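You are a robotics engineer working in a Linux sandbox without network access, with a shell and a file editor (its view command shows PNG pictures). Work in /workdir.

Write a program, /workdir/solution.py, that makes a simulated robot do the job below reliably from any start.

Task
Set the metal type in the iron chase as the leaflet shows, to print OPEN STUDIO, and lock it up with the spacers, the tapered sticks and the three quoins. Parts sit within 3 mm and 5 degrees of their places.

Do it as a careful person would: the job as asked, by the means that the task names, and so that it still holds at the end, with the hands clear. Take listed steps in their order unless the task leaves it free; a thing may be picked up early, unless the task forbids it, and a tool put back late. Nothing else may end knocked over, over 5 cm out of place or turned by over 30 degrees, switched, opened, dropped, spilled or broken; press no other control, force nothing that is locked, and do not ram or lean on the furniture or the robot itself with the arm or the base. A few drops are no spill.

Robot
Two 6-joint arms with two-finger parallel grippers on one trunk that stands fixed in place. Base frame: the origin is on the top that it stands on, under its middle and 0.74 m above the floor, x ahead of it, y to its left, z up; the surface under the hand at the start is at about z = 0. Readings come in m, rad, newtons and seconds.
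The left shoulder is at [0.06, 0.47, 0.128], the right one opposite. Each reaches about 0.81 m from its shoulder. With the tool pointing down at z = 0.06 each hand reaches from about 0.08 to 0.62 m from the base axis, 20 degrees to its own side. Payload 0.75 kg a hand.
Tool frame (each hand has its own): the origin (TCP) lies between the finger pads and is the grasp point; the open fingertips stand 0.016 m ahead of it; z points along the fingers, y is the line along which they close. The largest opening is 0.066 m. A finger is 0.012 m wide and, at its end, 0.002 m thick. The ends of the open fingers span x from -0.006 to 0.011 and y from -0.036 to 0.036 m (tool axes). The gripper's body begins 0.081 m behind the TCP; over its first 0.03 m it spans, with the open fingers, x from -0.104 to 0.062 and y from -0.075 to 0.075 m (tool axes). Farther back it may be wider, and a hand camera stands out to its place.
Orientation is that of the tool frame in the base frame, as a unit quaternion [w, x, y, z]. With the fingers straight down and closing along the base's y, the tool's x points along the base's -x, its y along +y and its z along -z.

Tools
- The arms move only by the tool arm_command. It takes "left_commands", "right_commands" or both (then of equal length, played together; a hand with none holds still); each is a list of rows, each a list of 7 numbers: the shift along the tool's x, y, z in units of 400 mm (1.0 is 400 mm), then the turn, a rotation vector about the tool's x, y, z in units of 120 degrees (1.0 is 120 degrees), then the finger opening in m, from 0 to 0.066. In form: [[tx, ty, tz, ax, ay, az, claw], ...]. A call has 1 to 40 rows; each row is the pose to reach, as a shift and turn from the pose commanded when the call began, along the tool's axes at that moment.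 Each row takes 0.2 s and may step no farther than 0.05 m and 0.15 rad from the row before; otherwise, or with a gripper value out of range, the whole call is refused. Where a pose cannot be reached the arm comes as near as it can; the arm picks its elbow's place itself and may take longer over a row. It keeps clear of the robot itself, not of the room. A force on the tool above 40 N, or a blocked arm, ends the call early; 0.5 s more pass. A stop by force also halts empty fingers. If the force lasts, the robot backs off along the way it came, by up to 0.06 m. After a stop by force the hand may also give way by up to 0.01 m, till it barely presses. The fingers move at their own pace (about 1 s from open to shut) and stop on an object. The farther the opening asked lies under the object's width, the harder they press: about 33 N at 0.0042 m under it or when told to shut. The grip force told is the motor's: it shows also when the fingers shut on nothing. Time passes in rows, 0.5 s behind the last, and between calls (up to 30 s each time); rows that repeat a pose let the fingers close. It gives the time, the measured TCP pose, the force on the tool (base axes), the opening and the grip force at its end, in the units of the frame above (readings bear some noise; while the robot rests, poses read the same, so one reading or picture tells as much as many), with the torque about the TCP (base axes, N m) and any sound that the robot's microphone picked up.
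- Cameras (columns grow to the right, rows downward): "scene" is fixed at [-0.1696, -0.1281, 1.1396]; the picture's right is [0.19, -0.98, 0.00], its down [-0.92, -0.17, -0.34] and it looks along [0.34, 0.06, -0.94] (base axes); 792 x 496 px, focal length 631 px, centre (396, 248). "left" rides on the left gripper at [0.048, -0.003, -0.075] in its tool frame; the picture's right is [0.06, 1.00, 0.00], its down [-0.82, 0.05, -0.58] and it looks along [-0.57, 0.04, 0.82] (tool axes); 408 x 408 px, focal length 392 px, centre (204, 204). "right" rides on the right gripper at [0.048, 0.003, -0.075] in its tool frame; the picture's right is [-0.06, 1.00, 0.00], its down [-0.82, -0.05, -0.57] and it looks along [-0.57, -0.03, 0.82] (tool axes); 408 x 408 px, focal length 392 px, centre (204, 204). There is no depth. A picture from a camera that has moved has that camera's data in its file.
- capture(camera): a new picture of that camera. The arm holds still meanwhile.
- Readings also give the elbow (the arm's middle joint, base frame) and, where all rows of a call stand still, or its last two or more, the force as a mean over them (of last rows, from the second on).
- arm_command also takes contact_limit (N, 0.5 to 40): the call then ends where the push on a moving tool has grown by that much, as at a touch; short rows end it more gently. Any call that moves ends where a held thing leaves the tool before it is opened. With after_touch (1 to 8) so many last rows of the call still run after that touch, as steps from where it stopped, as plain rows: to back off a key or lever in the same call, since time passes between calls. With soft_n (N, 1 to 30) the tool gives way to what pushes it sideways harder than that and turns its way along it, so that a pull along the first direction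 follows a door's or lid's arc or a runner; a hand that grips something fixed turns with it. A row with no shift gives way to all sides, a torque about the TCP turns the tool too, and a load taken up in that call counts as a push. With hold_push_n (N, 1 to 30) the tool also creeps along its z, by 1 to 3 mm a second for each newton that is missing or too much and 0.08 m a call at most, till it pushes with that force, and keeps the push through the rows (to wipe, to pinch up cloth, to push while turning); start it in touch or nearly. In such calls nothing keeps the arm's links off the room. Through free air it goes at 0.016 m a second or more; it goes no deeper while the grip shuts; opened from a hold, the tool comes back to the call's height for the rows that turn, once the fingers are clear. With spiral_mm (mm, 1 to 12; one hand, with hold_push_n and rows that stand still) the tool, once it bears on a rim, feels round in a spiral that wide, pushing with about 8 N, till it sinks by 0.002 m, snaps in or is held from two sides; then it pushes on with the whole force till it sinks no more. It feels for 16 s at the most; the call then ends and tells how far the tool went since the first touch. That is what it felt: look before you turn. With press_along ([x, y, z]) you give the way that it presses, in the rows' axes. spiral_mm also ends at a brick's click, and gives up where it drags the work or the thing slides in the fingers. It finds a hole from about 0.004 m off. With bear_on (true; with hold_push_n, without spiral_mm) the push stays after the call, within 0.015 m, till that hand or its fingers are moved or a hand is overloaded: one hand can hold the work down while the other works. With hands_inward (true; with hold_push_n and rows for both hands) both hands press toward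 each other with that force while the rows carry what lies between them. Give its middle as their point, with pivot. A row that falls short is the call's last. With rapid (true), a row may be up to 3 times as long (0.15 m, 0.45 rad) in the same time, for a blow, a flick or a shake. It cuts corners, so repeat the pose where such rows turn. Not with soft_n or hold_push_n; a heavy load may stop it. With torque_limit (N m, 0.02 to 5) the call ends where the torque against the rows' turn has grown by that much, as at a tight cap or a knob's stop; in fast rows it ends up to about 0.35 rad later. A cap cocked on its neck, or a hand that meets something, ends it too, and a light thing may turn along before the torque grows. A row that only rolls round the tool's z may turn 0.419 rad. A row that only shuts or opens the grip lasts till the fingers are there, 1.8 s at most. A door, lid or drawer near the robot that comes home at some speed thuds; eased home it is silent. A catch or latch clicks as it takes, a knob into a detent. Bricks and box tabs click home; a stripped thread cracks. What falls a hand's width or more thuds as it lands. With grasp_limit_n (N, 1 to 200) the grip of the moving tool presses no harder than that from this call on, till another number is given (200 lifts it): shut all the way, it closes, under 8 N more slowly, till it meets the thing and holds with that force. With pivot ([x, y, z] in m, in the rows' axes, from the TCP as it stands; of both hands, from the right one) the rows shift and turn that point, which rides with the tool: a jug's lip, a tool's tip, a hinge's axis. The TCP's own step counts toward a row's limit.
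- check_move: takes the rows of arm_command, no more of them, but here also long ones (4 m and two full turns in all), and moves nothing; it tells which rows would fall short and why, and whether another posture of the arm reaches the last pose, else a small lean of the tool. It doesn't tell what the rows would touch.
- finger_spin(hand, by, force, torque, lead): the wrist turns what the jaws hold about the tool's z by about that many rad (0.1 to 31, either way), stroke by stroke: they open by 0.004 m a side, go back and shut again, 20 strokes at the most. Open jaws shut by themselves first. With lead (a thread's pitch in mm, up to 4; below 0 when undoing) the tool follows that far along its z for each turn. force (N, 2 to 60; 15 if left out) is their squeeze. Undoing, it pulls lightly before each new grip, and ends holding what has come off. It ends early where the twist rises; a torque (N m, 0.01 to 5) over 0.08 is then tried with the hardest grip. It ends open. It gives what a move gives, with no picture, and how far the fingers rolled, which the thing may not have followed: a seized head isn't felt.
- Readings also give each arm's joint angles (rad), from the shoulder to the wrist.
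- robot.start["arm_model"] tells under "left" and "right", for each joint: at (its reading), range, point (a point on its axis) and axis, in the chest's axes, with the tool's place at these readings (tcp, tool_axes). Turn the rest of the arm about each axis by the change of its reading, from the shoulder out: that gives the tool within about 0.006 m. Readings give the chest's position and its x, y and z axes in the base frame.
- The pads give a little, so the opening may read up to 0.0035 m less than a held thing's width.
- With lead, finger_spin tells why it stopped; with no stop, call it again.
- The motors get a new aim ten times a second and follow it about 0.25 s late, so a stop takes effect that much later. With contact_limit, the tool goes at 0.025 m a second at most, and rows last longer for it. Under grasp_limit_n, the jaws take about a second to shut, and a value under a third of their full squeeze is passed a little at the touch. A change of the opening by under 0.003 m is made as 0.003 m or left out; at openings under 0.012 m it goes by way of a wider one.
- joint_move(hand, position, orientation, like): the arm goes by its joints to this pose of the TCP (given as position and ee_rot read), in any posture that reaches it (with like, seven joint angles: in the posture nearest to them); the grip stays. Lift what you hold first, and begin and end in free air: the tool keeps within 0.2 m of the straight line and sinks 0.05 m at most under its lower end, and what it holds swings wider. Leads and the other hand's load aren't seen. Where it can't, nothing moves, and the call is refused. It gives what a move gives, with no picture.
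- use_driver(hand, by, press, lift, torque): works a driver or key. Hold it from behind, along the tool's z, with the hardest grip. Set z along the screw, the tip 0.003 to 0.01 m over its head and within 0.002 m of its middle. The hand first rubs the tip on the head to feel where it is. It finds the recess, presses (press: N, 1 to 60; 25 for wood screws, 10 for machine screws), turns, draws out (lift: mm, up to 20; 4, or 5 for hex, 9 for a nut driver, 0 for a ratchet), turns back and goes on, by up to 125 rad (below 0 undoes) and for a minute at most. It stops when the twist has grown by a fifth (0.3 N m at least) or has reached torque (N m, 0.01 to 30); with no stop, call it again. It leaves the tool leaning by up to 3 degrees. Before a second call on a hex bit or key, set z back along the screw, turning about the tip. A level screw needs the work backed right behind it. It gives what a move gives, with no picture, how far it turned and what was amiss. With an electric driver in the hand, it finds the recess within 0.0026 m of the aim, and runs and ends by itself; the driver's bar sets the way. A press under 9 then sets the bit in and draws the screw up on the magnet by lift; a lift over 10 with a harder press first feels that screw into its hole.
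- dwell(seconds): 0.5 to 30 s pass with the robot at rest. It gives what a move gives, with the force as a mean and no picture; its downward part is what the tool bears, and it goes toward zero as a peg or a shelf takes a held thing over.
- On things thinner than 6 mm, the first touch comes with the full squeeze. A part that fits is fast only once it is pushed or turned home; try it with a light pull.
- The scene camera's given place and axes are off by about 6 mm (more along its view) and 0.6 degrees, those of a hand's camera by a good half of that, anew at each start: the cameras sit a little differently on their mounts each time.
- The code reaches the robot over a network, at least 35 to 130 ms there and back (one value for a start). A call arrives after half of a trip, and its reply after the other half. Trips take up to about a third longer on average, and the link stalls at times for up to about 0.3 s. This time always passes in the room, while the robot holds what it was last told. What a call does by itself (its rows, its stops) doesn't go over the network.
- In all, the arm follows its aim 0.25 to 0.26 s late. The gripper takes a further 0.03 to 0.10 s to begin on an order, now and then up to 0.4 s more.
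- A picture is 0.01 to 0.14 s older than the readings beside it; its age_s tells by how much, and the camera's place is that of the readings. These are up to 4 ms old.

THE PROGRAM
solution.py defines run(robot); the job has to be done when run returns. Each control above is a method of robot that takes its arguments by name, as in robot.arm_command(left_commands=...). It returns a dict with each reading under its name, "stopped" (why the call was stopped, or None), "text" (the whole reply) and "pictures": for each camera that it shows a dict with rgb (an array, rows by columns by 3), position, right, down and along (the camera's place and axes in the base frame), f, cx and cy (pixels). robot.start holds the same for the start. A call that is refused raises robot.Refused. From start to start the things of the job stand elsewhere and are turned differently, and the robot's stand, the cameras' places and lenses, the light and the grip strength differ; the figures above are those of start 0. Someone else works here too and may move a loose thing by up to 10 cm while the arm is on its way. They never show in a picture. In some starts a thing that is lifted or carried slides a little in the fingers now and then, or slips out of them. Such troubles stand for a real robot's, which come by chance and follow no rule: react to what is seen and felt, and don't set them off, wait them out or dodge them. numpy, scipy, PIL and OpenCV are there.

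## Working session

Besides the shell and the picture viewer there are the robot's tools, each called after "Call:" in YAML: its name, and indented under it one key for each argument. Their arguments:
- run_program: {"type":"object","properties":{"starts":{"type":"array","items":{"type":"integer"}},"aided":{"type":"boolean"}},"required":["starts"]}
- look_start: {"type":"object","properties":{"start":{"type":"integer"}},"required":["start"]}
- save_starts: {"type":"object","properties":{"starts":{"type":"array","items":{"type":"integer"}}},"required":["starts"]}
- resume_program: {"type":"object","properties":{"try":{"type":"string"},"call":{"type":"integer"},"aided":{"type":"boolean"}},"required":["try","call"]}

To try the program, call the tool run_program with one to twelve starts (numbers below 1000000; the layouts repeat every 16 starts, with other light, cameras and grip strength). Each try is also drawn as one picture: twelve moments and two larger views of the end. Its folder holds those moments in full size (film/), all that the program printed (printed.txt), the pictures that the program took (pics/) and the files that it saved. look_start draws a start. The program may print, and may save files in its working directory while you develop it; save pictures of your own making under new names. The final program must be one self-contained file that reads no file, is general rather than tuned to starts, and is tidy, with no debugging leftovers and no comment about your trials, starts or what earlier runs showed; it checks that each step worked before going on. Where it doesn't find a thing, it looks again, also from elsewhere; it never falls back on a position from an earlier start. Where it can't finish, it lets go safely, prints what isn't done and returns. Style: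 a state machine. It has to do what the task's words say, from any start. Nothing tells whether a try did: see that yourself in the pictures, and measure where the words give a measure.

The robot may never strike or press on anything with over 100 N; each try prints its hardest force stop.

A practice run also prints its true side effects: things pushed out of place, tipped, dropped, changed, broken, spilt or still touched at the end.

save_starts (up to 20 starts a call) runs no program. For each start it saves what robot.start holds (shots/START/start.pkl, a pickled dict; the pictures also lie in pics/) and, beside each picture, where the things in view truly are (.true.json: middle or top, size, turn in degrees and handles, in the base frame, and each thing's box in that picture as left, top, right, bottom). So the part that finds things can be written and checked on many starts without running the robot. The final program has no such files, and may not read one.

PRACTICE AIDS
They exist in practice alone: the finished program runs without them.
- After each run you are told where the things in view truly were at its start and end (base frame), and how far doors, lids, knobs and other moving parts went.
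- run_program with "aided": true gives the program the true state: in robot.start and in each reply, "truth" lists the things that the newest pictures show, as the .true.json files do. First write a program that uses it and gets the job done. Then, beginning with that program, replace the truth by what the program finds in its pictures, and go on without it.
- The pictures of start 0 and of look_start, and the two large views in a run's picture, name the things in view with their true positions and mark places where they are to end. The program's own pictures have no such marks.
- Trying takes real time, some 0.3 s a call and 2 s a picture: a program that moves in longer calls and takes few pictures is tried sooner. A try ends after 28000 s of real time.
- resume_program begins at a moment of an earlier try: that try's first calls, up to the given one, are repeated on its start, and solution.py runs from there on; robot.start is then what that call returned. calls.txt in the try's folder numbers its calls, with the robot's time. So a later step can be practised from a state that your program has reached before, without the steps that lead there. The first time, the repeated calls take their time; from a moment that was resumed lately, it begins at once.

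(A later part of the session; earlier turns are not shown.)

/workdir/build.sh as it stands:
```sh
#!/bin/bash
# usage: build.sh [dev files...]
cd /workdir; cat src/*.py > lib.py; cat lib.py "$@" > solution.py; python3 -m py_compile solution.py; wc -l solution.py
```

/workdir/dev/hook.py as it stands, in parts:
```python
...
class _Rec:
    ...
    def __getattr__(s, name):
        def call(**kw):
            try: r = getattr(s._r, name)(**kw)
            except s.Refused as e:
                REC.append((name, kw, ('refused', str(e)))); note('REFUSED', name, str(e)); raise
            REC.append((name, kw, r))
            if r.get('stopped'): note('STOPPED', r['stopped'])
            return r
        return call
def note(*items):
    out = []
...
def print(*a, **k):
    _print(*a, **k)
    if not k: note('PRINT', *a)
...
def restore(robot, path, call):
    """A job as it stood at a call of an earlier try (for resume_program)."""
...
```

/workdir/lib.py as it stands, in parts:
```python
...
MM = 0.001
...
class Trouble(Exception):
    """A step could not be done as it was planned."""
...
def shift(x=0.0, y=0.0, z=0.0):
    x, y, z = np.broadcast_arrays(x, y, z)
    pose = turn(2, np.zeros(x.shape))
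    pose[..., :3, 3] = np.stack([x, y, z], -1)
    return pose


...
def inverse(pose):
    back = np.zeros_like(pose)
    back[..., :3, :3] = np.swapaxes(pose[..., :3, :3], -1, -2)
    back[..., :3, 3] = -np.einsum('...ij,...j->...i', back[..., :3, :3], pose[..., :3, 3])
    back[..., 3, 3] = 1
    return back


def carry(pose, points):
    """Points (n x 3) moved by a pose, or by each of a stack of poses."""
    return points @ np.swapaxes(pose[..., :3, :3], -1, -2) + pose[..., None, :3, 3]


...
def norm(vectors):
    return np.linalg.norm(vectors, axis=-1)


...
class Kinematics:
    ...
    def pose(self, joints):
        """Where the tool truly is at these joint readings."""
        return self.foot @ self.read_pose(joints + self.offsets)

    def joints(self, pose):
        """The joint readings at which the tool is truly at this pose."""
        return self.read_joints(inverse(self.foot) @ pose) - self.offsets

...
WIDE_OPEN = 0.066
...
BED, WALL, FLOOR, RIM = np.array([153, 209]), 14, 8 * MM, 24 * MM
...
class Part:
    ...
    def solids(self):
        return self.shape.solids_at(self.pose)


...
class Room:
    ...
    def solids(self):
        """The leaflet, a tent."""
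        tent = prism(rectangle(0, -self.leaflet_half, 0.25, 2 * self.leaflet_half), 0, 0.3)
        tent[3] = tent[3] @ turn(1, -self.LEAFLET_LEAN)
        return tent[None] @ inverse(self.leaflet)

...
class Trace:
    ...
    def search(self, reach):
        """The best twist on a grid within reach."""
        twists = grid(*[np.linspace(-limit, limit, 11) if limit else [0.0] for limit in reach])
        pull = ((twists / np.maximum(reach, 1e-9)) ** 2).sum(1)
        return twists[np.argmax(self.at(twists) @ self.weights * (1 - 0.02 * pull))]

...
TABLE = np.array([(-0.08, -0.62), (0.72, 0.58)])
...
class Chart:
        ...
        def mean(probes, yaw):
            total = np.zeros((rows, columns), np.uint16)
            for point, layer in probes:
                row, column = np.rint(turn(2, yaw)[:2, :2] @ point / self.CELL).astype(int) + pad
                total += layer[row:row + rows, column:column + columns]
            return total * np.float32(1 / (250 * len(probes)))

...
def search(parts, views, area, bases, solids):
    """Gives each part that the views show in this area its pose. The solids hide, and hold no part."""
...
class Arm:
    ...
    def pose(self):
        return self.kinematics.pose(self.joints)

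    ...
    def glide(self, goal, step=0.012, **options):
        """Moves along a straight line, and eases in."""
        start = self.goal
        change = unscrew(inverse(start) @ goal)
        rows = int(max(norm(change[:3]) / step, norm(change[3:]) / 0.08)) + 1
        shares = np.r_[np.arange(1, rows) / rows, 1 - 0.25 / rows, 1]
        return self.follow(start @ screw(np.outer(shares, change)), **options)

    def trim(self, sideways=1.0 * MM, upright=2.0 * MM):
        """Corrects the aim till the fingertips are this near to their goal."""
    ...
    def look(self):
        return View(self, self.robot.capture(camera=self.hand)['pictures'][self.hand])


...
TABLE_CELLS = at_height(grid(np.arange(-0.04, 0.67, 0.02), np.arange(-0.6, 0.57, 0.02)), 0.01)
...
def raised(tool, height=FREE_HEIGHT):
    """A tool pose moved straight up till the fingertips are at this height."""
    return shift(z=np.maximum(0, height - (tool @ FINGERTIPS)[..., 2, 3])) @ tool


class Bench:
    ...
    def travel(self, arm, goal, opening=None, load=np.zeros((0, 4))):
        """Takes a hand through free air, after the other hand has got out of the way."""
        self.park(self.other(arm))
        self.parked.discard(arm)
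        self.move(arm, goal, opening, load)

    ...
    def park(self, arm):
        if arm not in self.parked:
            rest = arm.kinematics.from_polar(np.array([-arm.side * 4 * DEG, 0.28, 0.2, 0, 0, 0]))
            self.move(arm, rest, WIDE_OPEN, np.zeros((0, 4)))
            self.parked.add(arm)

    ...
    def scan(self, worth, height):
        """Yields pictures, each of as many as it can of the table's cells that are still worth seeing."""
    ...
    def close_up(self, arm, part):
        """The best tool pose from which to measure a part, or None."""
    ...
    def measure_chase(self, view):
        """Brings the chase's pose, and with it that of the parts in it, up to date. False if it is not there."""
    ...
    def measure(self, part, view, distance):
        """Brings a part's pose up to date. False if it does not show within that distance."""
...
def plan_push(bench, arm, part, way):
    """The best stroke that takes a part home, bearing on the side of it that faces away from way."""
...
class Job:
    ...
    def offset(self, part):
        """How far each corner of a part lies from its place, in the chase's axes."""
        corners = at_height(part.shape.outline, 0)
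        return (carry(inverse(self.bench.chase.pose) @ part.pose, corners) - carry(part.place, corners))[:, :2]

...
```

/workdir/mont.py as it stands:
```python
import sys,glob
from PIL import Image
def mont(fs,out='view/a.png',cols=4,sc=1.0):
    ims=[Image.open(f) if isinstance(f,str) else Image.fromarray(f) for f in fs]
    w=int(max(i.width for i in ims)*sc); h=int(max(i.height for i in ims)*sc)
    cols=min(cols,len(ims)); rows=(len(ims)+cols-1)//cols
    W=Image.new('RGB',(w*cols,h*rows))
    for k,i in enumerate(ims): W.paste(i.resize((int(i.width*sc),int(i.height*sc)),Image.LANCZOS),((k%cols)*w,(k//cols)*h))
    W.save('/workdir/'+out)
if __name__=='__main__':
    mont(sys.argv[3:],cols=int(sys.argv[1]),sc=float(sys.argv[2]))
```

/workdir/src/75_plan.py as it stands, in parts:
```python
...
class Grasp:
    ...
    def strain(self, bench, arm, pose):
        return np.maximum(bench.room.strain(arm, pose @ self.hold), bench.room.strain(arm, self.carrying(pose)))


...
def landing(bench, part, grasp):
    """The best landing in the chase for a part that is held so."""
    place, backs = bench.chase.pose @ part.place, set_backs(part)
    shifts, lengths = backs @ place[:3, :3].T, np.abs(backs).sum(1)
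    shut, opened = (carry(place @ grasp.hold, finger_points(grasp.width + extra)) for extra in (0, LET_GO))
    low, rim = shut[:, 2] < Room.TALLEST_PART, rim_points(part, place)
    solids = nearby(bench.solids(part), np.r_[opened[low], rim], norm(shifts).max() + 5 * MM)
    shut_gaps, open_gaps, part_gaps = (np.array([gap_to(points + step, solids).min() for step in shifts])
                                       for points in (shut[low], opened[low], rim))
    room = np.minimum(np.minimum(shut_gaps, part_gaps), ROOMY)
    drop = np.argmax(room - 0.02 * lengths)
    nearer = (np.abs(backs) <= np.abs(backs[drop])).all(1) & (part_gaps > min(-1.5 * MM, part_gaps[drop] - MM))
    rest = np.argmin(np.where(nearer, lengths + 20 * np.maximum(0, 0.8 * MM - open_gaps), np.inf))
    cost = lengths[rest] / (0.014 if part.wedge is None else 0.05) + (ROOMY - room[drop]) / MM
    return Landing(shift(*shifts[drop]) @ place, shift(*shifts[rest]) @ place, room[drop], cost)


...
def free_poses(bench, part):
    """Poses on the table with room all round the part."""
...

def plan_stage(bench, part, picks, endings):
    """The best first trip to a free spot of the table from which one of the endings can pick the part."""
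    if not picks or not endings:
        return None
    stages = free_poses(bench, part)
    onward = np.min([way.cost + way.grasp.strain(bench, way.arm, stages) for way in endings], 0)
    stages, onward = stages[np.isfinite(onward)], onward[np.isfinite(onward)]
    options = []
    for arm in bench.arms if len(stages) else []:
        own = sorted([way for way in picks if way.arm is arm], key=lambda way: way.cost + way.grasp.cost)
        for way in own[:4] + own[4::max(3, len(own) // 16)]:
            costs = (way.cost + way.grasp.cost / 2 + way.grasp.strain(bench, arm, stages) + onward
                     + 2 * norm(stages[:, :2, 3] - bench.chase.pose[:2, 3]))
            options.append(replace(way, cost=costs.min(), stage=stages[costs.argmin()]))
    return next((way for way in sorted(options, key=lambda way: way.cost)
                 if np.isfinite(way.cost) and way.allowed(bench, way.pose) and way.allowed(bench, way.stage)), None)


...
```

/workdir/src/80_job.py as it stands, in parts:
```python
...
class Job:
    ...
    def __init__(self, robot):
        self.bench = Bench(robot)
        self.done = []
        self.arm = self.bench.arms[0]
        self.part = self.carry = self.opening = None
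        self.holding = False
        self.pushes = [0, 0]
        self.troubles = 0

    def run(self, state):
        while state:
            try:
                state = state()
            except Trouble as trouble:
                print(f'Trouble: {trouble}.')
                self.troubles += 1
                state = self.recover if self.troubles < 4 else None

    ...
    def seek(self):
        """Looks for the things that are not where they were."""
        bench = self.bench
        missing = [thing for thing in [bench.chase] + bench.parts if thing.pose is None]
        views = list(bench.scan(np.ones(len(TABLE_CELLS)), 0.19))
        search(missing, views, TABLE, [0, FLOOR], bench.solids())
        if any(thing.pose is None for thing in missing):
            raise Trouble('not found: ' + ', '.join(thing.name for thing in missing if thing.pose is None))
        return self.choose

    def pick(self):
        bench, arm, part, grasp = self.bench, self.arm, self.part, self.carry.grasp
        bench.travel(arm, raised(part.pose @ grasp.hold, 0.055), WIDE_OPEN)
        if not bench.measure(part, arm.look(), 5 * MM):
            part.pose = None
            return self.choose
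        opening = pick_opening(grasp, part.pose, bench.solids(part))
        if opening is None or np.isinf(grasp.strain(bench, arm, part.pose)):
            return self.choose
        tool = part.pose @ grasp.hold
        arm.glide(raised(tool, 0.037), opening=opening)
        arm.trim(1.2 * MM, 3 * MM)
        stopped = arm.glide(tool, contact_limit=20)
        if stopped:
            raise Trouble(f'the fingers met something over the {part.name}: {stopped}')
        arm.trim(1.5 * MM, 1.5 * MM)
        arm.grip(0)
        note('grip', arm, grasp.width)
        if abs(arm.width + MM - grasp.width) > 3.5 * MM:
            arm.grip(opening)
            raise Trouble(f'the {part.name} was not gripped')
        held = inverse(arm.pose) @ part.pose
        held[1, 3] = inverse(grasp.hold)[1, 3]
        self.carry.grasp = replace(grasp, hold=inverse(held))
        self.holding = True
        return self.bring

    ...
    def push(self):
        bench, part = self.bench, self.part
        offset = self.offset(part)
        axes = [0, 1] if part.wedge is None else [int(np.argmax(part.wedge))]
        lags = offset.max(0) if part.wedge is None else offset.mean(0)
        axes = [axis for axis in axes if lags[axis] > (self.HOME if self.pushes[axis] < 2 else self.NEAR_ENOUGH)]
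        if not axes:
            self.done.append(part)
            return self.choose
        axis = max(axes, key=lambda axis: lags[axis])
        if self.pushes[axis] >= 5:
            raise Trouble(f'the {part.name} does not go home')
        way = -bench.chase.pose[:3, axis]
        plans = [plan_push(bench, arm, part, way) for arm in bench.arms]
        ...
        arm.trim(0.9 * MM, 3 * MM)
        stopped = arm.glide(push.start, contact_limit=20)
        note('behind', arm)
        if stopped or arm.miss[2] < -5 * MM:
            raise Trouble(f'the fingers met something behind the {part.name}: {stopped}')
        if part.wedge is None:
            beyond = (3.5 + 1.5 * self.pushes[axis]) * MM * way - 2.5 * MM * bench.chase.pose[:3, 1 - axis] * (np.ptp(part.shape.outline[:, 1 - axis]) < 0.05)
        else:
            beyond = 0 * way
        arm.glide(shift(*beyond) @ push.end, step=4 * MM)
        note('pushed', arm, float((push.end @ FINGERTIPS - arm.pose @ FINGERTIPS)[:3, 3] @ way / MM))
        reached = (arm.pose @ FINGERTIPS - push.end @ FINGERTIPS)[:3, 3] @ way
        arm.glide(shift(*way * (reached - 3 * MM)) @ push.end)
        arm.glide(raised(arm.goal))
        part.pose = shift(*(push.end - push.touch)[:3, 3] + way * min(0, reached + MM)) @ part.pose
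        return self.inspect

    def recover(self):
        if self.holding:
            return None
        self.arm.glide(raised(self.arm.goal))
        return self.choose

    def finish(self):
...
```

```bash
cd /workdir && cut -c1-130 runs/015_start0/log.txt | tail -n +18 | grep -v "chase b\|behind\|down" | head -80; ls runs/015_start0/pics | grep png | tail -12 | sed 's#^#runs/015_start0/pics/#' | xargs python3 mont.py 4 0.9
```

```text
775 offset mean[0.1 0.2] max[0.3 0.8]
786 plan long stick right cost4.3 w24 lean10 
789 long stick b0.76 mnan d[-0.1  0.6 -0. ][ 0.  -0.   0.2] sd0.56 0.9859
792 grip r miss[0.1 0.  0.1] F[ 0.8 -1.6  4. ] w24.1 0.02392
796 held b0.74 mnan d[ 0.2 -3.   2.9][-3.7 -0.  -0.1] sd1.76 r miss[1.1 0.8 3.1] F[ -5.2 -16.8  -4.5] w23.9
796 room 1.401
799 over r miss[0.9 0.3 1.4] F[ 5.1 19.8 -3.8] w23.9
801 slid r miss[ 0.1  0.3 -1.8] F[0.7 1.9 7.3] w23.9
805 long stick b0.88 mnan d[-0.1 -0.  -0. ][ 0.  -0.  -0.1] sd0.29 0.9858
805 offset mean[10.9 -0. ] max[10.9 -0. ]
805 push 0 right cost4.9 lean0 face[  0.  -11.9  -0. ] way[11.8 -1.2]
808 pushed r miss[ 6.2 -0.5 -0.5] F[ -5.7 -12.2   1.8] w0.0 1.183
812 long stick b0.78 mnan d[ 1.5 -0.  -0. ][ 0.  -0.   1.3] sd0.24 0.988
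812 offset mean[1.7 0. ] max[3.5 0.5]
812 push 0 right cost4.1 lean0 face[-0.5 -4.1 -0. ] way[4.1 0.1]
815 pushed r miss[ 6.2 -1.5 -0.4] F[ -5.  -12.1   0.5] w0.0 -0.1547
819 long stick b0.90 mnan d[ 2.3  0.1 -0. ][ 0.  -0.  -1.4] sd0.28 0.9943
819 offset mean[ 0.9 -0.4] max[ 1.1 -0.4]
819 plan green quoin right cost0.4 w36 lean0 
821 green quoin b0.77 mnan d[-0.3 -0.3  0. ][ 0. -0. -0.] sd0.15 0.9998
824 grip r miss[0.1 0.7 1.1] F[-0.9 -1.6  4.6] w35.3 0.036
828 held b0.93 mnan d[ 0.1 -0.3  0.7][ 1.4 -0.   0.1] sd0.45 r miss[1.  0.5 1.1] F[ 4.8  7.7 -2.1] w35.3
828 room 3.5
833 over r miss[ 0.1  0.2 -0.2] F[0.6 1.7 1.8] w35.3
835 slid r miss[ 1.5 -0.4 -0. ] F[-5.4 -7.5 -1.2] w35.3
839 green quoin b0.88 mnan d[ 0.4 -0.5 -0. ][-0.  -0.  -0.5] sd0.18 0.9997
839 offset mean[ 0.4 -0.5] max[ 0.5 -0.3]
840 plan red quoin right cost1.7 w36 lean10 
843 red quoin b0.89 mnan d[ 0.  0. -0.][-0.   0.  -0.2] sd0.13 0.9987
846 grip r miss[0.6 1.3 0.8] F[-2.8 -1.5  4.9] w35.3 0.036
850 held b0.96 mnan d[ 0.3  0.1 -1.1][0.1 1.7 0. ] sd0.98 r miss[-0.2 -0.5 -0.2] F[-3.7 -9.1 -1.2] w35.3
850 room 2.32
851 over r miss[0.3 0.2 0.2] F[0.5 1.3 1.4] w35.3
853 slid r miss[-0.   2.3  1.5] F[ -4.5 -13.6   0.3] w35.3
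857 red quoin b0.96 mnan d[-0.1  1.4  0. ][-0.  -0.  -0.5] sd0.15 0.9902
857 offset mean[-0.3  4.4] max[-0.2  4.5]
857 push 1 right cost1.3 lean10 face[-8.8  0.1  1.6] way[0.8 8.9]
864 pushed r miss[-0.8  2.9  1.8] F[ -3.5 -15.4   3.6] w0.0 2.769
869 red quoin b0.93 mnan d[-0.5 -0.2  0. ][-0.  -0.   0.5] sd0.19 0.9905
869 offset mean[-0.7  1.6] max[-0.7  1.6]
869 push 1 right cost1.3 lean0 face[-6.1  0.7 -0. ] way[-0.1  6.1]
873 pushed r miss[-0.3  2.7  0.3] F[ -3.2 -14.3   1.7] w0.0 2.607
877 red quoin b0.92 mnan d[-0.4  0.3 -0. ][-0.   0.   0.2] sd0.14 0.999
877 offset mean[-0.4  1.9] max[-0.4  2. ]
878 plan blue quoin right cost2.5 w36 lean20 
880 blue quoin b0.95 mnan d[ 0.1 -0.4  0. ][-0.   0.  -0.8] sd0.19 0.9993
883 grip r miss[0.3 1.1 0.8] F[-0.4  0.3  4.6] w35.5 0.036
886 held b0.93 mnan d[-0.7  0.  -0.2][ 0.2 -0.7  0.1] sd0.51 r miss[1.  0.6 1.2] F[-1.7 -6.7 -1.8] w35.5
886 room 3.056
888 over r miss[0.3 0.8 1.1] F[-0.1  0.7  2.8] w35.5
890 slid r miss[-0.3  2.5  1.4] F[ -1.6 -11.8  -0.1] w35.5
894 blue quoin b0.95 mnan d[-0.5  2.2 -0. ][-0.  -0.   0.1] sd0.19 0.9985
894 offset mean[-0.5  2.2] max[-0.4  2.2]
894 push 1 right cost1.2 lean10 face[-6.6  0.5  1.2] way[0.2 6.7]
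898 pushed r miss[-0.6  2.4  0.8] F[-3.6 -9.5  1.8] w0.0 2.297
902 blue quoin b0.91 mnan d[-0.3  0.2 -0. ][-0.  -0.  -0.2] sd0.14 0.9997
902 offset mean[-0.3  1.5] max[-0.2  1.5]
902 push 1 right cost1.2 lean10 face[-5.9  0.2  1. ] way[0.4 6. ]
905 pushed r miss[-0.2  2.2  0.7] F[-2.8 -9.4  1.3] w0.0 2.201
909 blue quoin b0.91 mnan d[-0.3  0.2 -0. ][-0.   0.   0.1] sd0.14 0.9996
909 offset mean[-0.3  1.4] max[-0.3  1.5]
911 PRINT real 120 s, cpu 24 s, done 20
```

View /workdir/view/a.png

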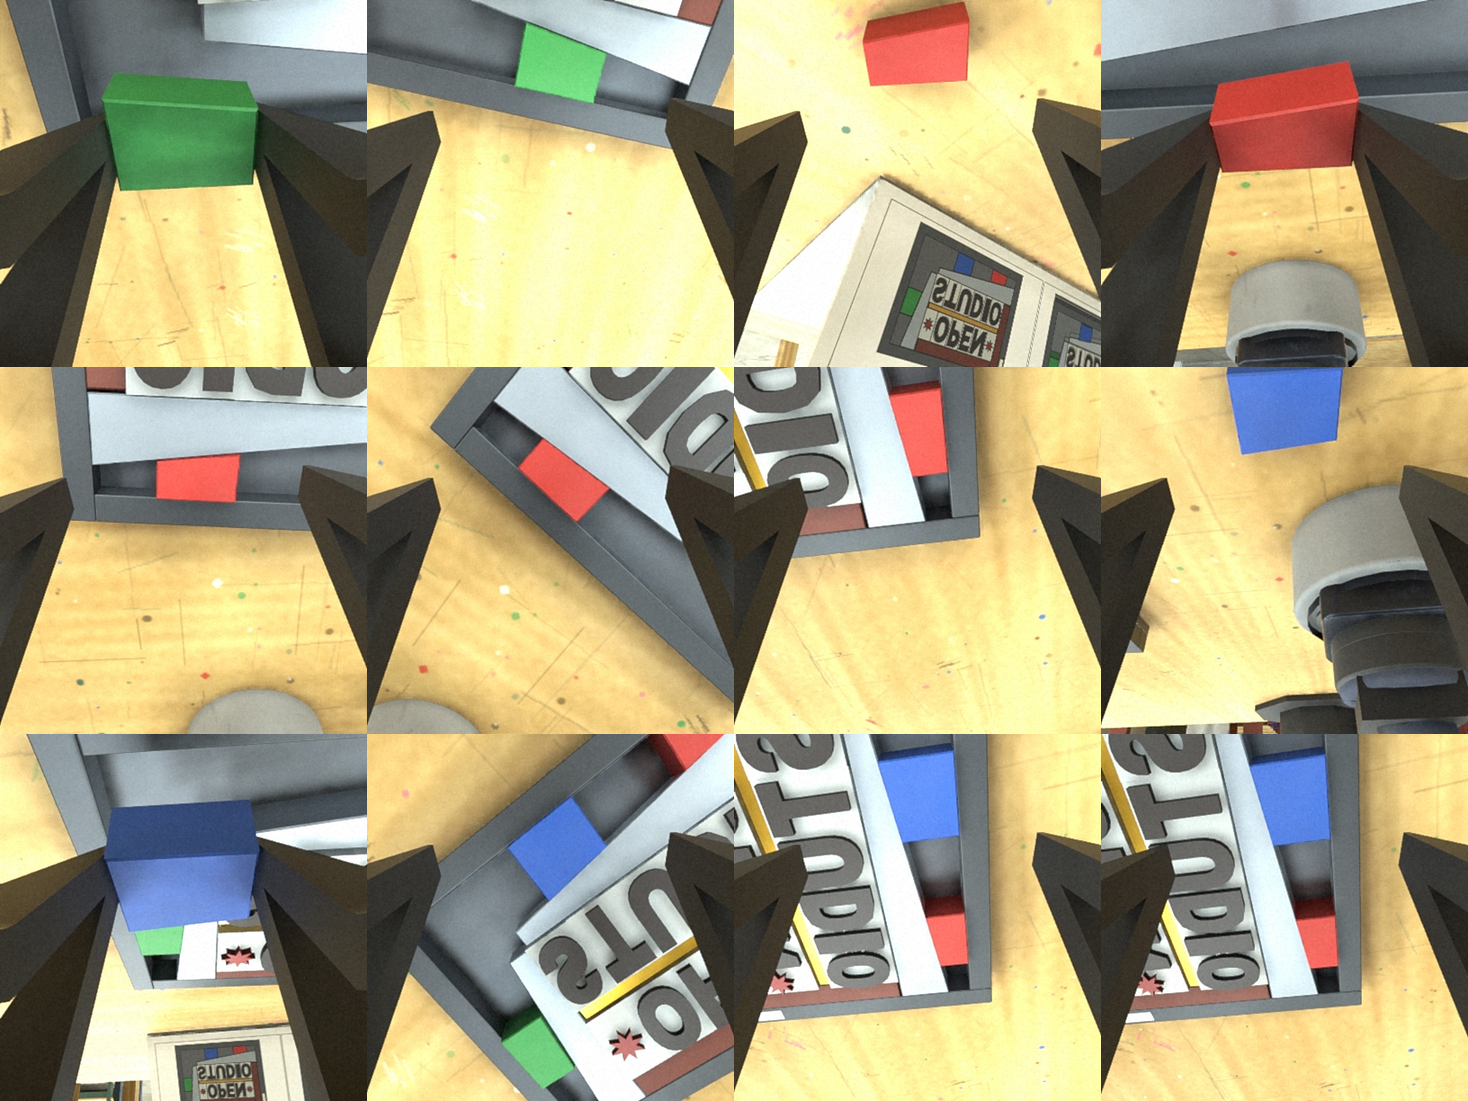

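```bash
cd /workdir
cat > dev/e7.py <<'EOF'

def experiment(robot):
    job = restore(robot, '015_start0', 909); b = job.bench; arm = b.arms[1]
    def see(part):
        b.travel(arm, b.close_up(arm, part), WIDE_OPEN); v = arm.look(); b.measure_chase(v); b.measure(part, v, 5 * MM)
        return job.offset(part).mean(0) / MM
    for over in (3, 6, 10, 15):
        for part in b.parts[17:]:
            axis = int(np.argmax(part.wedge)); way = -b.chase.pose[:3, axis]
            p = plan_push(b, arm, part, way)
            b.travel(arm, raised(p.start, 0.04), 0); arm.trim(); arm.glide(p.start)
            st = arm.glide(shift(*way * over * MM) @ p.touch, step=4 * MM)
            lag = round(arm.miss @ way / MM, 1); F = arm.force @ way
            arm.glide(p.start); arm.glide(raised(arm.goal)); print(part.name, over, 'lag', lag, 'F', round(F, 1), st, see(part))
    for part in b.parts[:17]: print(part.name[:7], see(part), end='; ')
    for a in b.arms: b.park(a)
EOF
./build.sh dev/hook.py dev/e7.py; tail -3 runs/015_start0/calls.txt
```

```text
1824 solution.py
909 1430.3 s capture
910 1433.1 s arm_command
911 1434.6 s arm_command
```

Call:
resume_program:
  try: "015_start0"
  call: 909

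```text
start 0: the program ran to its end; ended at 1606 s after 139 calls; force stops 2, the hardest at 40 N; side effects: none; picture: runs/016_start0/film.png
truly, at the start (base frame, m): iron chase middle [0.266, -0.03, 0.012], turned -96.0 degrees; short spacer bar middle [0.331, -0.285, 0.008], turned -46.0 degrees; long spacer bar middle [0.112, 0.076, 0.008], turned 69.0 degrees; star block middle [0.383, 0.244, 0.012], turned -139.0 degrees; letter n block middle [0.3, 0.299, 0.012], turned -86.0 degrees; letter e block middle [0.277, 0.377, 0.012], turned -88.0 degrees; letter p block middle [0.278, 0.139, 0.012], turned 16.0 degrees; letter o block middle [0.451, 0.355, 0.012], turned 67.0 degrees; star block middle [0.18, 0.356, 0.012], turned -48.0 degrees; letter o block middle [0.037, 0.273, 0.012], turned -76.0 degrees; letter i block middle [0.103, -0.114, 0.012], turned -99.0 degrees; letter d block middle [0.419, 0.457, 0.012], turned 18.0 degrees; letter u block middle [0.374, 0.183, 0.012], turned 60.0 degrees; letter t block middle [0.182, 0.279, 0.012], turned 81.0 degrees; letter s block middle [0.094, 0.292, 0.012], turned -171.0 degrees; thin spacer strip middle [0.471, -0.43, 0.008], turned 81.0 degrees
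truly, at the end (base frame, m): iron chase middle [0.266, -0.03, 0.012], turned -96.0 degrees; short spacer bar middle [0.299, 0.063, 0.016], turned 84.0 degrees; long spacer bar middle [0.335, -0.025, 0.016], turned 84.0 degrees; star block middle [0.299, -0.085, 0.02], turned -96.0 degrees; letter n block middle [0.31, 0.016, 0.02], turned 84.0 degrees; letter e block middle [0.307, -0.01, 0.02], turned -96.0 degrees; letter p block middle [0.305, -0.034, 0.02], turned -96.0 degrees; letter o block middle [0.263, 0.044, 0.02], turned 84.0 degrees; star block middle [0.313, 0.042, 0.02], turned 84.0 degrees; letter o block middle [0.302, -0.06, 0.02], turned 84.0 degrees; letter i block middle [0.261, 0.022, 0.02], turned -96.0 degrees; letter d block middle [0.258, 0.001, 0.02], turned -96.0 degrees; letter u block middle [0.255, -0.026, 0.02], turned -96.0 degrees; letter t block middle [0.253, -0.053, 0.02], turned -96.0 degrees; letter s block middle [0.25, -0.079, 0.02], turned -96.0 degrees; thin spacer strip middle [0.281, -0.019, 0.016], turned 84.0 degrees
green quoin 3 lag 3.0 F -3.4 None [ 0.2 -0.3]
red quoin 3 lag 2.9 F -15.9 None [-0.3  0.8]
blue quoin 3 lag 2.6 F -11.7 None [-0.3  0.5]
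green quoin 6 lag 5.5 F -4.9 None [-0.7 -0.3]
red quoin 6 lag 4.3 F -19.7 None [-0.3 -2.2]
blue quoin 6 lag 4.2 F -14.4 None [-0.3 -1.9]
green quoin 10 lag 9.9 F -7.7 None [-1.4 -0.2]
red quoin 10 lag 9.4 F -28.4 None [-0.6 -4.1]
blue quoin 10 lag 9.4 F -23.2 None [-0.3 -2.9]
green quoin 15 lag 14.8 F -11.6 None [-2.1 -0.2]
red quoin 15 lag 0.0 F 7.9 stopped in row 6 (right hand): the force on the tool passed its limit at 40 N (the readings are from after the stop); the commanded pose is now the measured one [-0.3 -4.9]
blue quoin 15 lag 0.0 F 1.1 stopped in row 6 (right hand): the force on the tool passed its limit at 40 N (the readings are from after the stop); the commanded pose is now the measured one [-0.2 -4. ]
short s [ 0.6 -0.6]; long sp [-0.8  1.3]; star bl [-0.1 -0.2]; N block [-0.3 -0.5]; E block [-0.3 -0.4]; P block [-0.3 -0.3]; O block [-0.4  0.5]; star bl [-0.4  0.2]; thin st [-0.7  0.1]; O block [-0.2 -0.3]; I block [-0.1 -0.4]; D block [-0.3 -0.3]; U block [ 0.  -0.1]; T block [-0.2  0.1]; S block [-0.1 -0.2]; short s [-0.  -0.5]; long st [-0.9  0.1]; real 61 s, cpu 4 s, done 20
```

```bash
cd /workdir
python3 - <<'EOF'
p='src/75_plan.py'; s=open(p).read()
s=s.replace('''    nearer = (np.abs(backs) <= np.abs(backs[drop])).all(1) & (part_gaps > min(-1.5 * MM, part_gaps[drop] - MM))
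''','''    nearer = (np.abs(backs) <= np.abs(backs[drop])).all(1) & (part_gaps > min(-1.5 * MM, part_gaps[drop] - MM))
    nearer &= (part.wedge is None) | (lengths > 9 * MM)
''')
s=s.replace('''def plan_stage(''','''def nearest_stage(bench, arm, part, grasp):
    """The nearest free spot of the table on which a part in the hand can be put down."""
    stages = free_poses(bench, part)
    moves = np.abs(arm.kinematics.joints(stages @ grasp.hold) - arm.joints).sum(1)
    costs = grasp.strain(bench, arm, stages) + np.nan_to_num(moves) + 4 * norm(stages[:, :2, 3] - bench.chase.pose[:2, 3])
    if np.isinf(costs.min()):
        raise Trouble(f'no free spot for the {part.name}')
    return stages[costs.argmin()]


def plan_stage(''')
open(p,'w').write(s)

p='src/80_job.py'; s=open(p).read()
s=s.replace("self.troubles < 4 else","self.troubles < 8 else")
s=s.replace('''        views = list(bench.scan(np.ones(len(TABLE_CELLS)), 0.19))
        search(missing, views, TABLE, [0, FLOOR], bench.solids())
        if any(thing.pose is None for thing in missing):
            raise Trouble('not found: ' + ', '.join(thing.name for thing in missing if thing.pose is None))
        return self.choose
''','''        for reach in (0.13, 1.0):
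            area = np.clip(self.last_seen[:2] + np.array([[-reach], [reach]]) * 1.3, *TABLE)
            views = list(bench.scan(1.0 * (norm(TABLE_CELLS - self.last_seen) < reach), 0.15))
            found = search(missing, views, area, [0, FLOOR], bench.solids())
            note('seek', len(views), {name: [round(float(score), 2) for score, _, _ in found[name]] for name in found})
            missing = [thing for thing in missing if thing.pose is None]
            if not missing:
                return self.choose
        print('not found: ' + ', '.join(thing.name for thing in missing))
        return self.finish

    def lose(self, part):
        note('LOST', part.name, part.pose[:3, 3] / MM)
        self.last_seen, part.pose = part.pose[:3, 3], None
        return self.choose
''')
s=s.replace('''            part.pose = None
            return self.choose
''','''            return self.lose(part)
''')
s=s.replace("        self.troubles = 0\n","        self.troubles = 0\n        self.last_seen = np.array([0.3, 0, 0])\n")
s=s.replace('''        if self.holding:
            return None
        self.arm.glide(raised(self.arm.goal))
        return self.choose
''','''        arm, part = self.arm, self.part
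        arm.glide(raised(arm.goal, 0.056))
        if not self.holding:
            return self.choose
        part.pose = arm.pose @ inverse(self.carry.grasp.hold)
        if arm.width < 3 * MM:
            self.holding = False
            return self.lose(part)
        self.carry.stage = nearest_stage(self.bench, arm, part, self.carry.grasp)
        return self.bring
''')
s=s.replace('''        lags = offset.max(0) if part.wedge is None else offset.mean(0)
''','''        lags = offset.max(0) if part.wedge is None else offset.mean(0) + 0.3 * MM + 0.01 * (sum(self.pushes) == 0)
''')
s=s.replace("            beyond = 0 * way\n","            beyond = (1.5 + 1.5 * self.pushes[axis]) * MM * way\n")
open(p,'w').write(s)
p='dev/hook.py'; s=open(p).read()
s=s.replace("            if r.get('stopped'): note('STOPPED', r['stopped'])\n","""            if r.get('stopped'): note('STOPPED', r['stopped'])
            for k in r:
                if name != 'check_move' and not (k.startswith(('left', 'right', 'chest')) and 'reach' not in k or k in ('stopped', 'text', 'clock', 'pictures')): note('EXTRA', k, r[k])
""")
open(p,'w').write(s)
EOF
./build.sh dev/hook.py
```

```text
1836 solution.py
```

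Call:
run_program:
  starts: [1,2,3,4]

```text
start 1: the program ran to its end; ended at 1097 s after 676 calls; force stops 0; side effects: none; picture: runs/017_start1/film.png
truly, at the start (base frame, m): iron chase middle [0.274, -0.011, 0.012], turned -85.0 degrees; short spacer bar middle [0.148, -0.233, 0.008], turned -77.0 degrees; long spacer bar middle [0.296, -0.239, 0.008], turned 169.0 degrees; star block middle [0.194, 0.24, 0.012], turned -134.0 degrees; letter n block middle [0.473, 0.255, 0.012], turned -69.0 degrees; letter e block middle [0.289, 0.412, 0.012], turned -121.0 degrees; letter p block middle [0.293, 0.203, 0.012], turned 38.0 degrees; letter o block middle [0.396, 0.434, 0.012], turned 176.0 degrees; star block middle [0.459, 0.04, 0.012], turned -130.0 degrees; letter o block middle [0.334, 0.292, 0.012], turned 152.0 degrees; letter i block middle [0.193, 0.423, 0.012], turned -2.0 degrees; letter u block middle [0.228, 0.319, 0.012], turned -176.0 degrees; letter t block middle [0.086, 0.06, 0.012], turned -28.0 degrees; letter s block middle [0.404, 0.249, 0.012], turned 57.0 degrees; thin spacer strip middle [0.165, -0.304, 0.008], turned 3.0 degrees; long tapered stick middle [0.37, -0.338, 0.008], turned 5.0 degrees
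truly, at the end (base frame, m): iron chase middle [0.274, -0.011, 0.012], turned -85.0 degrees; short spacer bar middle [0.287, 0.087, 0.016], turned 95.0 degrees; long spacer bar middle [0.341, 0.008, 0.016], turned -85.0 degrees; star block middle [0.317, -0.059, 0.02], turned -85.0 degrees; letter n block middle [0.308, 0.043, 0.02], turned 95.0 degrees; letter e block middle [0.31, 0.017, 0.02], turned -85.0 degrees; letter p block middle [0.313, -0.007, 0.02], turned -85.0 degrees; letter o block middle [0.315, -0.033, 0.02], turned 95.0 degrees; star block middle [0.306, 0.069, 0.02], turned -85.0 degrees; letter o block middle [0.256, 0.061, 0.02], turned -85.0 degrees; letter i block middle [0.258, 0.039, 0.02], turned -85.0 degrees; letter d block middle [0.26, 0.018, 0.02], turned -85.0 degrees; letter u block middle [0.263, -0.009, 0.02], turned -85.0 degrees; letter t block middle [0.265, -0.036, 0.02], turned -85.0 degrees; letter s block middle [0.267, -0.062, 0.02], turned -85.0 degrees; thin spacer strip middle [0.286, 0.003, 0.016], turned 95.0 degrees
real 441 s, cpu 80 s, done 20

start 2: the program ran to its end; ended at 773 s after 469 calls; force stops 0; side effects: none; picture: runs/017_start2/film.png
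truly, at the start (base frame, m): iron chase middle [0.353, -0.05, 0.012], turned -80.0 degrees; short spacer bar middle [0.205, -0.313, 0.008], turned 32.0 degrees; long spacer bar middle [0.334, -0.294, 0.008], turned -94.0 degrees; star block middle [0.329, 0.277, 0.012], turned 105.0 degrees; letter n block middle [0.348, 0.137, 0.012], turned 62.0 degrees; letter e block middle [0.129, 0.313, 0.012], turned -137.0 degrees; letter p block middle [0.185, -0.133, 0.012], turned -175.0 degrees; letter o block middle [0.223, 0.143, 0.012], turned -67.0 degrees; star block middle [0.429, 0.271, 0.012], turned 90.0 degrees; letter o block middle [0.151, 0.219, 0.012], turned -127.0 degrees; letter i block middle [0.1, 0.008, 0.012], turned -165.0 degrees; letter d block middle [0.296, 0.343, 0.012], turned 125.0 degrees; letter u block middle [0.457, 0.337, 0.012], turned 14.0 degrees; letter t block middle [0.401, 0.46, 0.012], turned 153.0 degrees; letter s block middle [0.349, 0.215, 0.012], turned 35.0 degrees; thin spacer strip middle [0.507, -0.22, 0.008], turned 7.0 degrees
truly, at the end (base frame, m): iron chase middle [0.353, -0.048, 0.012], turned -80.0 degrees; short spacer bar middle [0.359, 0.05, 0.016], turned 100.0 degrees; long spacer bar middle [0.418, -0.024, 0.016], turned -80.0 degrees; star block middle [0.378, 0.034, 0.02], turned -80.0 degrees; letter n block middle [0.383, 0.008, 0.02], turned 100.0 degrees; letter e block middle [0.387, -0.018, 0.02], turned -80.0 degrees; letter p block middle [0.391, -0.041, 0.02], turned -80.0 degrees; letter o block middle [0.223, 0.143, 0.012], turned -67.0 degrees; star block middle [0.4, -0.093, 0.02], turned 99.0 degrees; letter o block middle [0.396, -0.068, 0.02], turned -81.0 degrees; letter i block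 middle [0.1, 0.008, 0.012], turned -165.0 degrees; letter d block middle [0.296, 0.343, 0.012], turned 125.0 degrees; letter u block middle [0.457, 0.337, 0.012], turned 14.0 degrees; letter t block middle [0.401, 0.46, 0.012], turned 153.0 degrees; letter s block middle [0.349, 0.215, 0.012], turned 35.0 degrees; thin spacer strip middle [0.434, -0.229, 0.004], turned -14.0 degrees
Trouble: the E block met something on its way down: stopped in row 2 (left hand): the force on the tool changed by as much as was asked; the commanded pose now lies on the row's line, as far along as the tool got.
Trouble: the right hand was stopped on its way: stopped in row 5 (right hand): the held thing left the tool; the commanded pose is now the measured one.
not found: thin strip
real 332 s, cpu 77 s, done 8

start 3: the program ran to its end; ended at 998 s after 685 calls; force stops 0; side effects: none; picture: runs/017_start3/film.png
truly, at the start (base frame, m): iron chase middle [0.294, -0.013, 0.012], turned -89.0 degrees; short spacer bar middle [0.173, -0.252, 0.008], turned -112.0 degrees; long spacer bar middle [0.077, -0.08, 0.008], turned -89.0 degrees; star block middle [0.045, 0.275, 0.012], turned 101.0 degrees; letter n block middle [0.16, 0.244, 0.012], turned -67.0 degrees; letter e block middle [0.344, 0.299, 0.012], turned -13.0 degrees; letter p block middle [0.115, 0.068, 0.012], turned 14.0 degrees; letter o block middle [0.354, 0.433, 0.012], turned 84.0 degrees; star block middle [0.418, 0.302, 0.012], turned 127.0 degrees; letter o block middle [0.241, 0.208, 0.012], turned 128.0 degrees; letter i block middle [0.422, 0.126, 0.012], turned 56.0 degrees; letter d block middle [0.39, 0.185, 0.012], turned -110.0 degrees; letter u block middle [0.32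, 0.168, 0.012], turned 117.0 degrees; letter t block middle [0.149, -0.051, 0.012], turned -162.0 degrees; letter s block middle [0.274, 0.367, 0.012], turned 166.0 degrees; thin spacer strip middle [0.487, -0.207, 0.008], turned -92.0 degrees
truly, at the end (base frame, m): iron chase middle [0.294, -0.013, 0.012], turned -89.0 degrees; short spacer bar middle [0.314, 0.083, 0.016], turned -89.0 degrees; long spacer bar middle [0.362, 0.001, 0.016], turned -89.0 degrees; star block middle [0.331, 0.064, 0.02], turned -89.0 degrees; letter n block middle [0.332, 0.038, 0.02], turned -89.0 degrees; letter e block middle [0.332, 0.012, 0.02], turned -89.0 degrees; letter p block middle [0.332, -0.012, 0.02], turned -89.0 degrees; letter o block middle [0.281, 0.06, 0.02], turned 90.0 degrees; star block middle [0.333, -0.065, 0.02], turned 91.0 degrees; letter o block middle [0.333, -0.039, 0.02], turned 91.0 degrees; letter i block middle [0.281, 0.038, 0.02], turned 90.0 degrees; letter d block middle [0.281, 0.017, 0.02], turned -90.0 degrees; letter u block middle [0.282, -0.011, 0.02], turned -90.0 degrees; letter t block middle [0.282, -0.038, 0.02], turned -90.0 degrees; letter s block middle [0.283, -0.063, 0.02], turned -90.0 degrees; thin spacer strip middle [0.307, 0.0, 0.016], turned -89.0 degrees
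Trouble: the S block met something on its way down: stopped in row 1 (left hand): the force on the tool changed by as much as was asked; the commanded pose now lies on the row's line, as far along as the tool got.
Trouble: no way to bring the short stick to its place.
Trouble: no way to bring the short stick to its place.
Trouble: no way to bring the short stick to its place.
Trouble: no way to bring the short stick to its place.
Trouble: no way to bring the short stick to its place.
Trouble: no way to bring the short stick to its place.
Trouble: no way to bring the short stick to its place.
real 494 s, cpu 158 s, done 15

start 4: the program ran to its end; ended at 1423 s after 855 calls; force stops 0; side effects: none; picture: runs/017_start4/film.png
truly, at the start (base frame, m): iron chase middle [0.312, -0.015, 0.012], turned 9.0 degrees; short spacer bar middle [0.403, -0.242, 0.008], turned 105.0 degrees; long spacer bar middle [0.251, -0.177, 0.008], turned -10.0 degrees; star block middle [0.271, 0.169, 0.012], turned -132.0 degrees; letter n block middle [0.128, -0.08, 0.012], turned 20.0 degrees; letter e block middle [0.467, 0.168, 0.012], turned 23.0 degrees; letter p block middle [0.254, 0.311, 0.012], turned -112.0 degrees; letter o block middle [0.48, 0.256, 0.012], turned -146.0 degrees; star block middle [0.349, 0.22, 0.012], turned 47.0 degrees; letter o block middle [0.262, 0.468, 0.012], turned -102.0 degrees; letter i block middle [0.025, 0.227, 0.012], turned -4.0 degrees; letter d block middle [0.074, 0.074, 0.012], turned -73.0 degrees; letter u block middle [0.2, 0.138, 0.012], turned 123.0 degrees; letter t block middle [0.169, 0.221, 0.012], turned 144.0 degrees; letter s block middle [0.407, 0.149, 0.012], turned -162.0 degrees;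 thin spacer strip middle [0.373, -0.306, 0.008], turned 179.0 degrees
truly, at the end (base frame, m): iron chase middle [0.312, -0.015, 0.012], turned 9.0 degrees; short spacer bar middle [0.213, -0.007, 0.016], turned -171.0 degrees; long spacer bar middle [0.289, 0.05, 0.016], turned -171.0 degrees; star block middle [0.357, 0.031, 0.02], turned 9.0 degrees; letter n block middle [0.256, 0.015, 0.02], turned -171.0 degrees; letter e block middle [0.282, 0.019, 0.02], turned 9.0 degrees; letter p block middle [0.305, 0.023, 0.02], turned 9.0 degrees; letter o block middle [0.332, 0.027, 0.02], turned 9.0 degrees; star block middle [0.23, 0.012, 0.02], turned -171.0 degrees; letter o block middle [0.241, -0.037, 0.02], turned 9.0 degrees; letter i block middle [0.263, -0.034, 0.02], turned -171.0 degrees; letter d block middle [0.284, -0.031, 0.02], turned 9.0 degrees; letter u block middle [0.311, -0.027, 0.02], turned 9.0 degrees; letter t block middle [0.338, -0.023, 0.02], turned 9.0 degrees; letter s block middle [0.363, -0.019, 0.02], turned 9.0 degrees; thin spacer strip middle [0.297, -0.004, 0.016], turned 9.0 degrees
missing ['star block', 'thin strip']
Trouble: the short stick could not be lifted.
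Trouble: the red quoin could not be lifted.
real 588 s, cpu 128 s, done 20
```

```bash
cd /workdir && cat > dev/sum.sh <<'EOF'
#!/bin/bash
# short digest of run logs
for r in "$@"; do echo "== $r: pushes $(grep -c ' push ' $r/log.txt) stages $(grep -c 'stage' $r/log.txt)"; grep -a "PRINT\|EXTRA\|LOST\|seek\|REFUSED" $r/log.txt | cut -c1-170 | uniq -f1 | head -${N:-14}; done
EOF
chmod +x dev/sum.sh; dev/sum.sh runs/017_*; grep -h held runs/017_start2/log.txt runs/017_start4/log.txt | cut -c1-75,100-
```

```text
== runs/017_start1: pushes 24 stages 0
5 EXTRA taken 
676 PRINT real 441 s, cpu 80 s, done 20
== runs/017_start2: pushes 11 stages 0
5 EXTRA taken 
204 EXTRA stopped in row 2 (left hand) the force on the tool changed by as much as was asked; the commanded pose now lies on the row's line, as far along as the tool got
204 PRINT Trouble: the E block met something on its way down: stopped in row 2 (left hand): the force on the tool changed by as much as was asked; the commanded pose now 
209 EXTRA taken 
399 EXTRA stopped in row 5 (right hand) the held thing left the tool; the commanded pose is now the measured one
399 PRINT Trouble: the right hand was stopped on its way: stopped in row 5 (right hand): the held thing left the tool; the commanded pose is now the measured one.
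400 LOST thin strip [ 438.4 -254.1   96.3]
403 EXTRA taken 
405 seek 2 {'thin strip': [0.29, 0.09]}
407 EXTRA taken 
467 seek 28 {'thin strip': [0.13, 0.09, 0.11, 0.18, 0.21, 0.16]}
467 PRINT not found: thin strip
469 PRINT real 332 s, cpu 77 s, done 8
== runs/017_start3: pushes 22 stages 0
5 EXTRA taken 
69 LOST short spacer [ 176.3 -247.6   -0. ]
71 EXTRA taken 
79 seek 5 {'short spacer': [0.9, 0.5, 0.56, 0.5, 0.51, 0.37]}
81 EXTRA taken 
549 EXTRA stopped in row 1 (left hand) the force on the tool changed by as much as was asked; the commanded pose now lies on the row's line, as far along as the tool got
549 PRINT Trouble: the S block met something on its way down: stopped in row 1 (left hand): the force on the tool changed by as much as was asked; the commanded pose now 
554 EXTRA taken 
607 PRINT Trouble: no way to bring the short stick to its place.
685 PRINT real 494 s, cpu 158 s, done 15
== runs/017_start4: pushes 23 stages 2
5 EXTRA taken 
65 PRINT missing ['star block', 'thin strip']
68 EXTRA taken 
431 LOST O block [262.3 472.1   0. ]
433 EXTRA taken 
439 seek 4 {'O block': [0.83, 0.48]}
441 EXTRA taken 
645 EXTRA stopped in row 5 (right hand) the held thing left the tool; the commanded pose is now the measured one
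645 PRINT Trouble: the short stick could not be lifted.
646 LOST short stick [ 208.2 -295.7   51.1]
649 EXTRA taken 
657 seek 5 {'short stick': [0.89, 0.35, 0.58, 0.54, 0.33, 0.43]}
659 EXTRA taken 
771 EXTRA stopped in row 5 (right hand) the held thing left the tool; the commanded pose is now the measured one
73 held b0.97 mnan d[0.2 0.  0.1][-0.  -0.1 -0. ] sd1.76 r miss[2.6 2.4 3.216.3
101 held b0.91 mnan d[-0.   0.  -0.1][-0.3 -0.  -0.2] sd1.82 r miss[2.  0.73] w16.7
135 held b0.73 m0.59 d[-0.4 -0.2 -0. ][0.2 0.5 0. ] sd0.36 l miss[2.  0.4 11.3
165 held b0.51 m0.78 d[-0.4  0.4  0.6][ 1.7  0.1 -0.1] sd0.36 l miss[ 1.5 -.9] w41.4
198 held b0.63 m0.50 d[-0.2 -0.   1.4][ 0.   2.  -0.5] sd0.40 l miss[-1.2 -.6] w22.4
209 held b0.63 m0.64 d[-0.5 -0.1  0.6][0.  1.6 0. ] sd0.38 l miss[1.  0.5 4 w22.4
231 held b0.52 m0.61 d[0.  0.3 0.3][-0.4 -0.1  0.2] sd0.60 r miss[-1.2  3. .3] w41.4
264 held b0.54 m0.64 d[-0.   0.2  2.4][-1.9  0.  -0.2] sd0.53 r miss[0.2 2..9] w41.4
299 held b0.21 m0.57 d[-0.2 -1.2  1.8][ 1.5  0.  -0.3] sd0.61 l miss[-0.8 -.7] w41.4
345 held b0.57 m0.65 d[-0.4  1.6  0.3][2.9 0.2 0.3] sd0.62 l miss[4.  0.1 41.4
399 STOPPED stopped in row 5 (right hand): the held thing left the tool; ththe measured one
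399 EXTRA stopped in row 5 (right hand) the held thing left the tool; the c measured one
399 PRINT Trouble: the right hand was stopped on its way: stopped in row 5 hing left the tool; the commanded pose is now the measured one.
141 held b0.96 mnan d[-0.4  0.  -0.6][-0.   1.1  0.2] sd1.32 r miss[-0.1  2-2.5] w16.4
170 held b0.95 mnan d[ 0.1 -0.1  0.4][ 0.1  0.  -0.2] sd1.44 r miss[2.1 1.17] w16.6
217 held b0.91 m0.72 d[-0.1 -0.7 -0.9][-0.6 -0.   0.1] sd0.62 l miss[-0.2 -.7] w41.6
255 held b0.50 m0.72 d[-0.2 -0.1  0.7][-1.1 -0.2  0. ] sd0.36 l miss[0.5 0. w41.6
282 held b0.71 m0.72 d[-0.2  0.1  1.4][-0.8 -0.2  0. ] sd0.50 l miss[ 0.1 -.9] w41.6
316 held b0.58 m0.47 d[-0.2  0.6  3. ][-1.9 -0.1 -0. ] sd0.55 l miss[-0.4 -. ] w41.6
343 held b0.65 m0.70 d[-0.2 -0.2  1.5][-0.1 -1.5 -0. ] sd0.33 l miss[ 1.1 -.9] w28.6
368 held b0.78 m0.79 d[ 0.2  0.5 -0.6][ 0.2  0.1 -0.1] sd0.69 l miss[-2.  -.7] w41.3
407 held b0.95 mnan d[ 0.1 -0.1  0.2][-0.1 -0.1 -0. ] sd1.91 r miss[0.1 1.56] w7.3
450 held b0.57 m0.64 d[-0.2  0.3  0.9][-2.3 -0.1 -0. ] sd0.39 l miss[ 2.5 -.5] w41.6
476 held b0.52 m0.95 d[-0.  -0.4  1.2][1.8 0.  0. ] sd1.00 l miss[-0.8 -1.8 w41.3
515 held b0.65 m0.76 d[-1.6 -0.4 -0. ][0.1 3.6 0. ] sd0.32 r miss[0.6 2.3 36.5
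549 held b0.68 m0.63 d[-0.2 -0.1  1.1][-1.5  0.3 -0. ] sd0.38 l miss[0.2 0. w41.6
582 held b0.76 m0.52 d[ 0.1 -0.9 -0.5][-1.3 -0.  -0.2] sd0.45 l miss[-0.    -4.9] w41.6
617 held b0.41 m0.71 d[ 0.4 -0.2  1.4][ 2.6  0.  -0.3] sd0.53 l miss[ 0.3 -.3] w41.6
645 STOPPED stopped in row 5 (right hand): the held thing left the tool; ththe measured one
645 EXTRA stopped in row 5 (right hand) the held thing left the tool; the c measured one
666 held b0.83 mnan d[ 0.6  0.1 -0.1][-0.  -0.3  0.2] sd1.66 r miss[0.6 0.2 ] w18.7
711 held b0.93 mnan d[-0.1 -0.4 -0.3][0.1 0.  0.7] sd1.40 r miss[-0.4  1.2 w21.8
741 held b0.86 mnan d[ 0.1 -0.7  1.1][1.4 0.  0.1] sd0.42 r miss[0.6 0.7 1.w35.4
771 STOPPED stopped in row 5 (right hand): the held thing left the tool; ththe measured one
771 EXTRA stopped in row 5 (right hand) the held thing left the tool; the c measured one
788 held b0.89 mnan d[-0.1 -0.4  0.1][-1.  -0.1 -0.4] sd0.99 r miss[-1.9 -01] w19.0
805 held b0.95 mnan d[0.  0.2 0.5][-0.  -1.4  0.3] sd0.58 r miss[ 1.9 -0.2 w35.1
833 held b0.93 mnan d[0.1 0.2 0.1][-0.1 -1.1 -0.4] sd0.36 r miss[ 0.6 -0.2 5] w35.4
```

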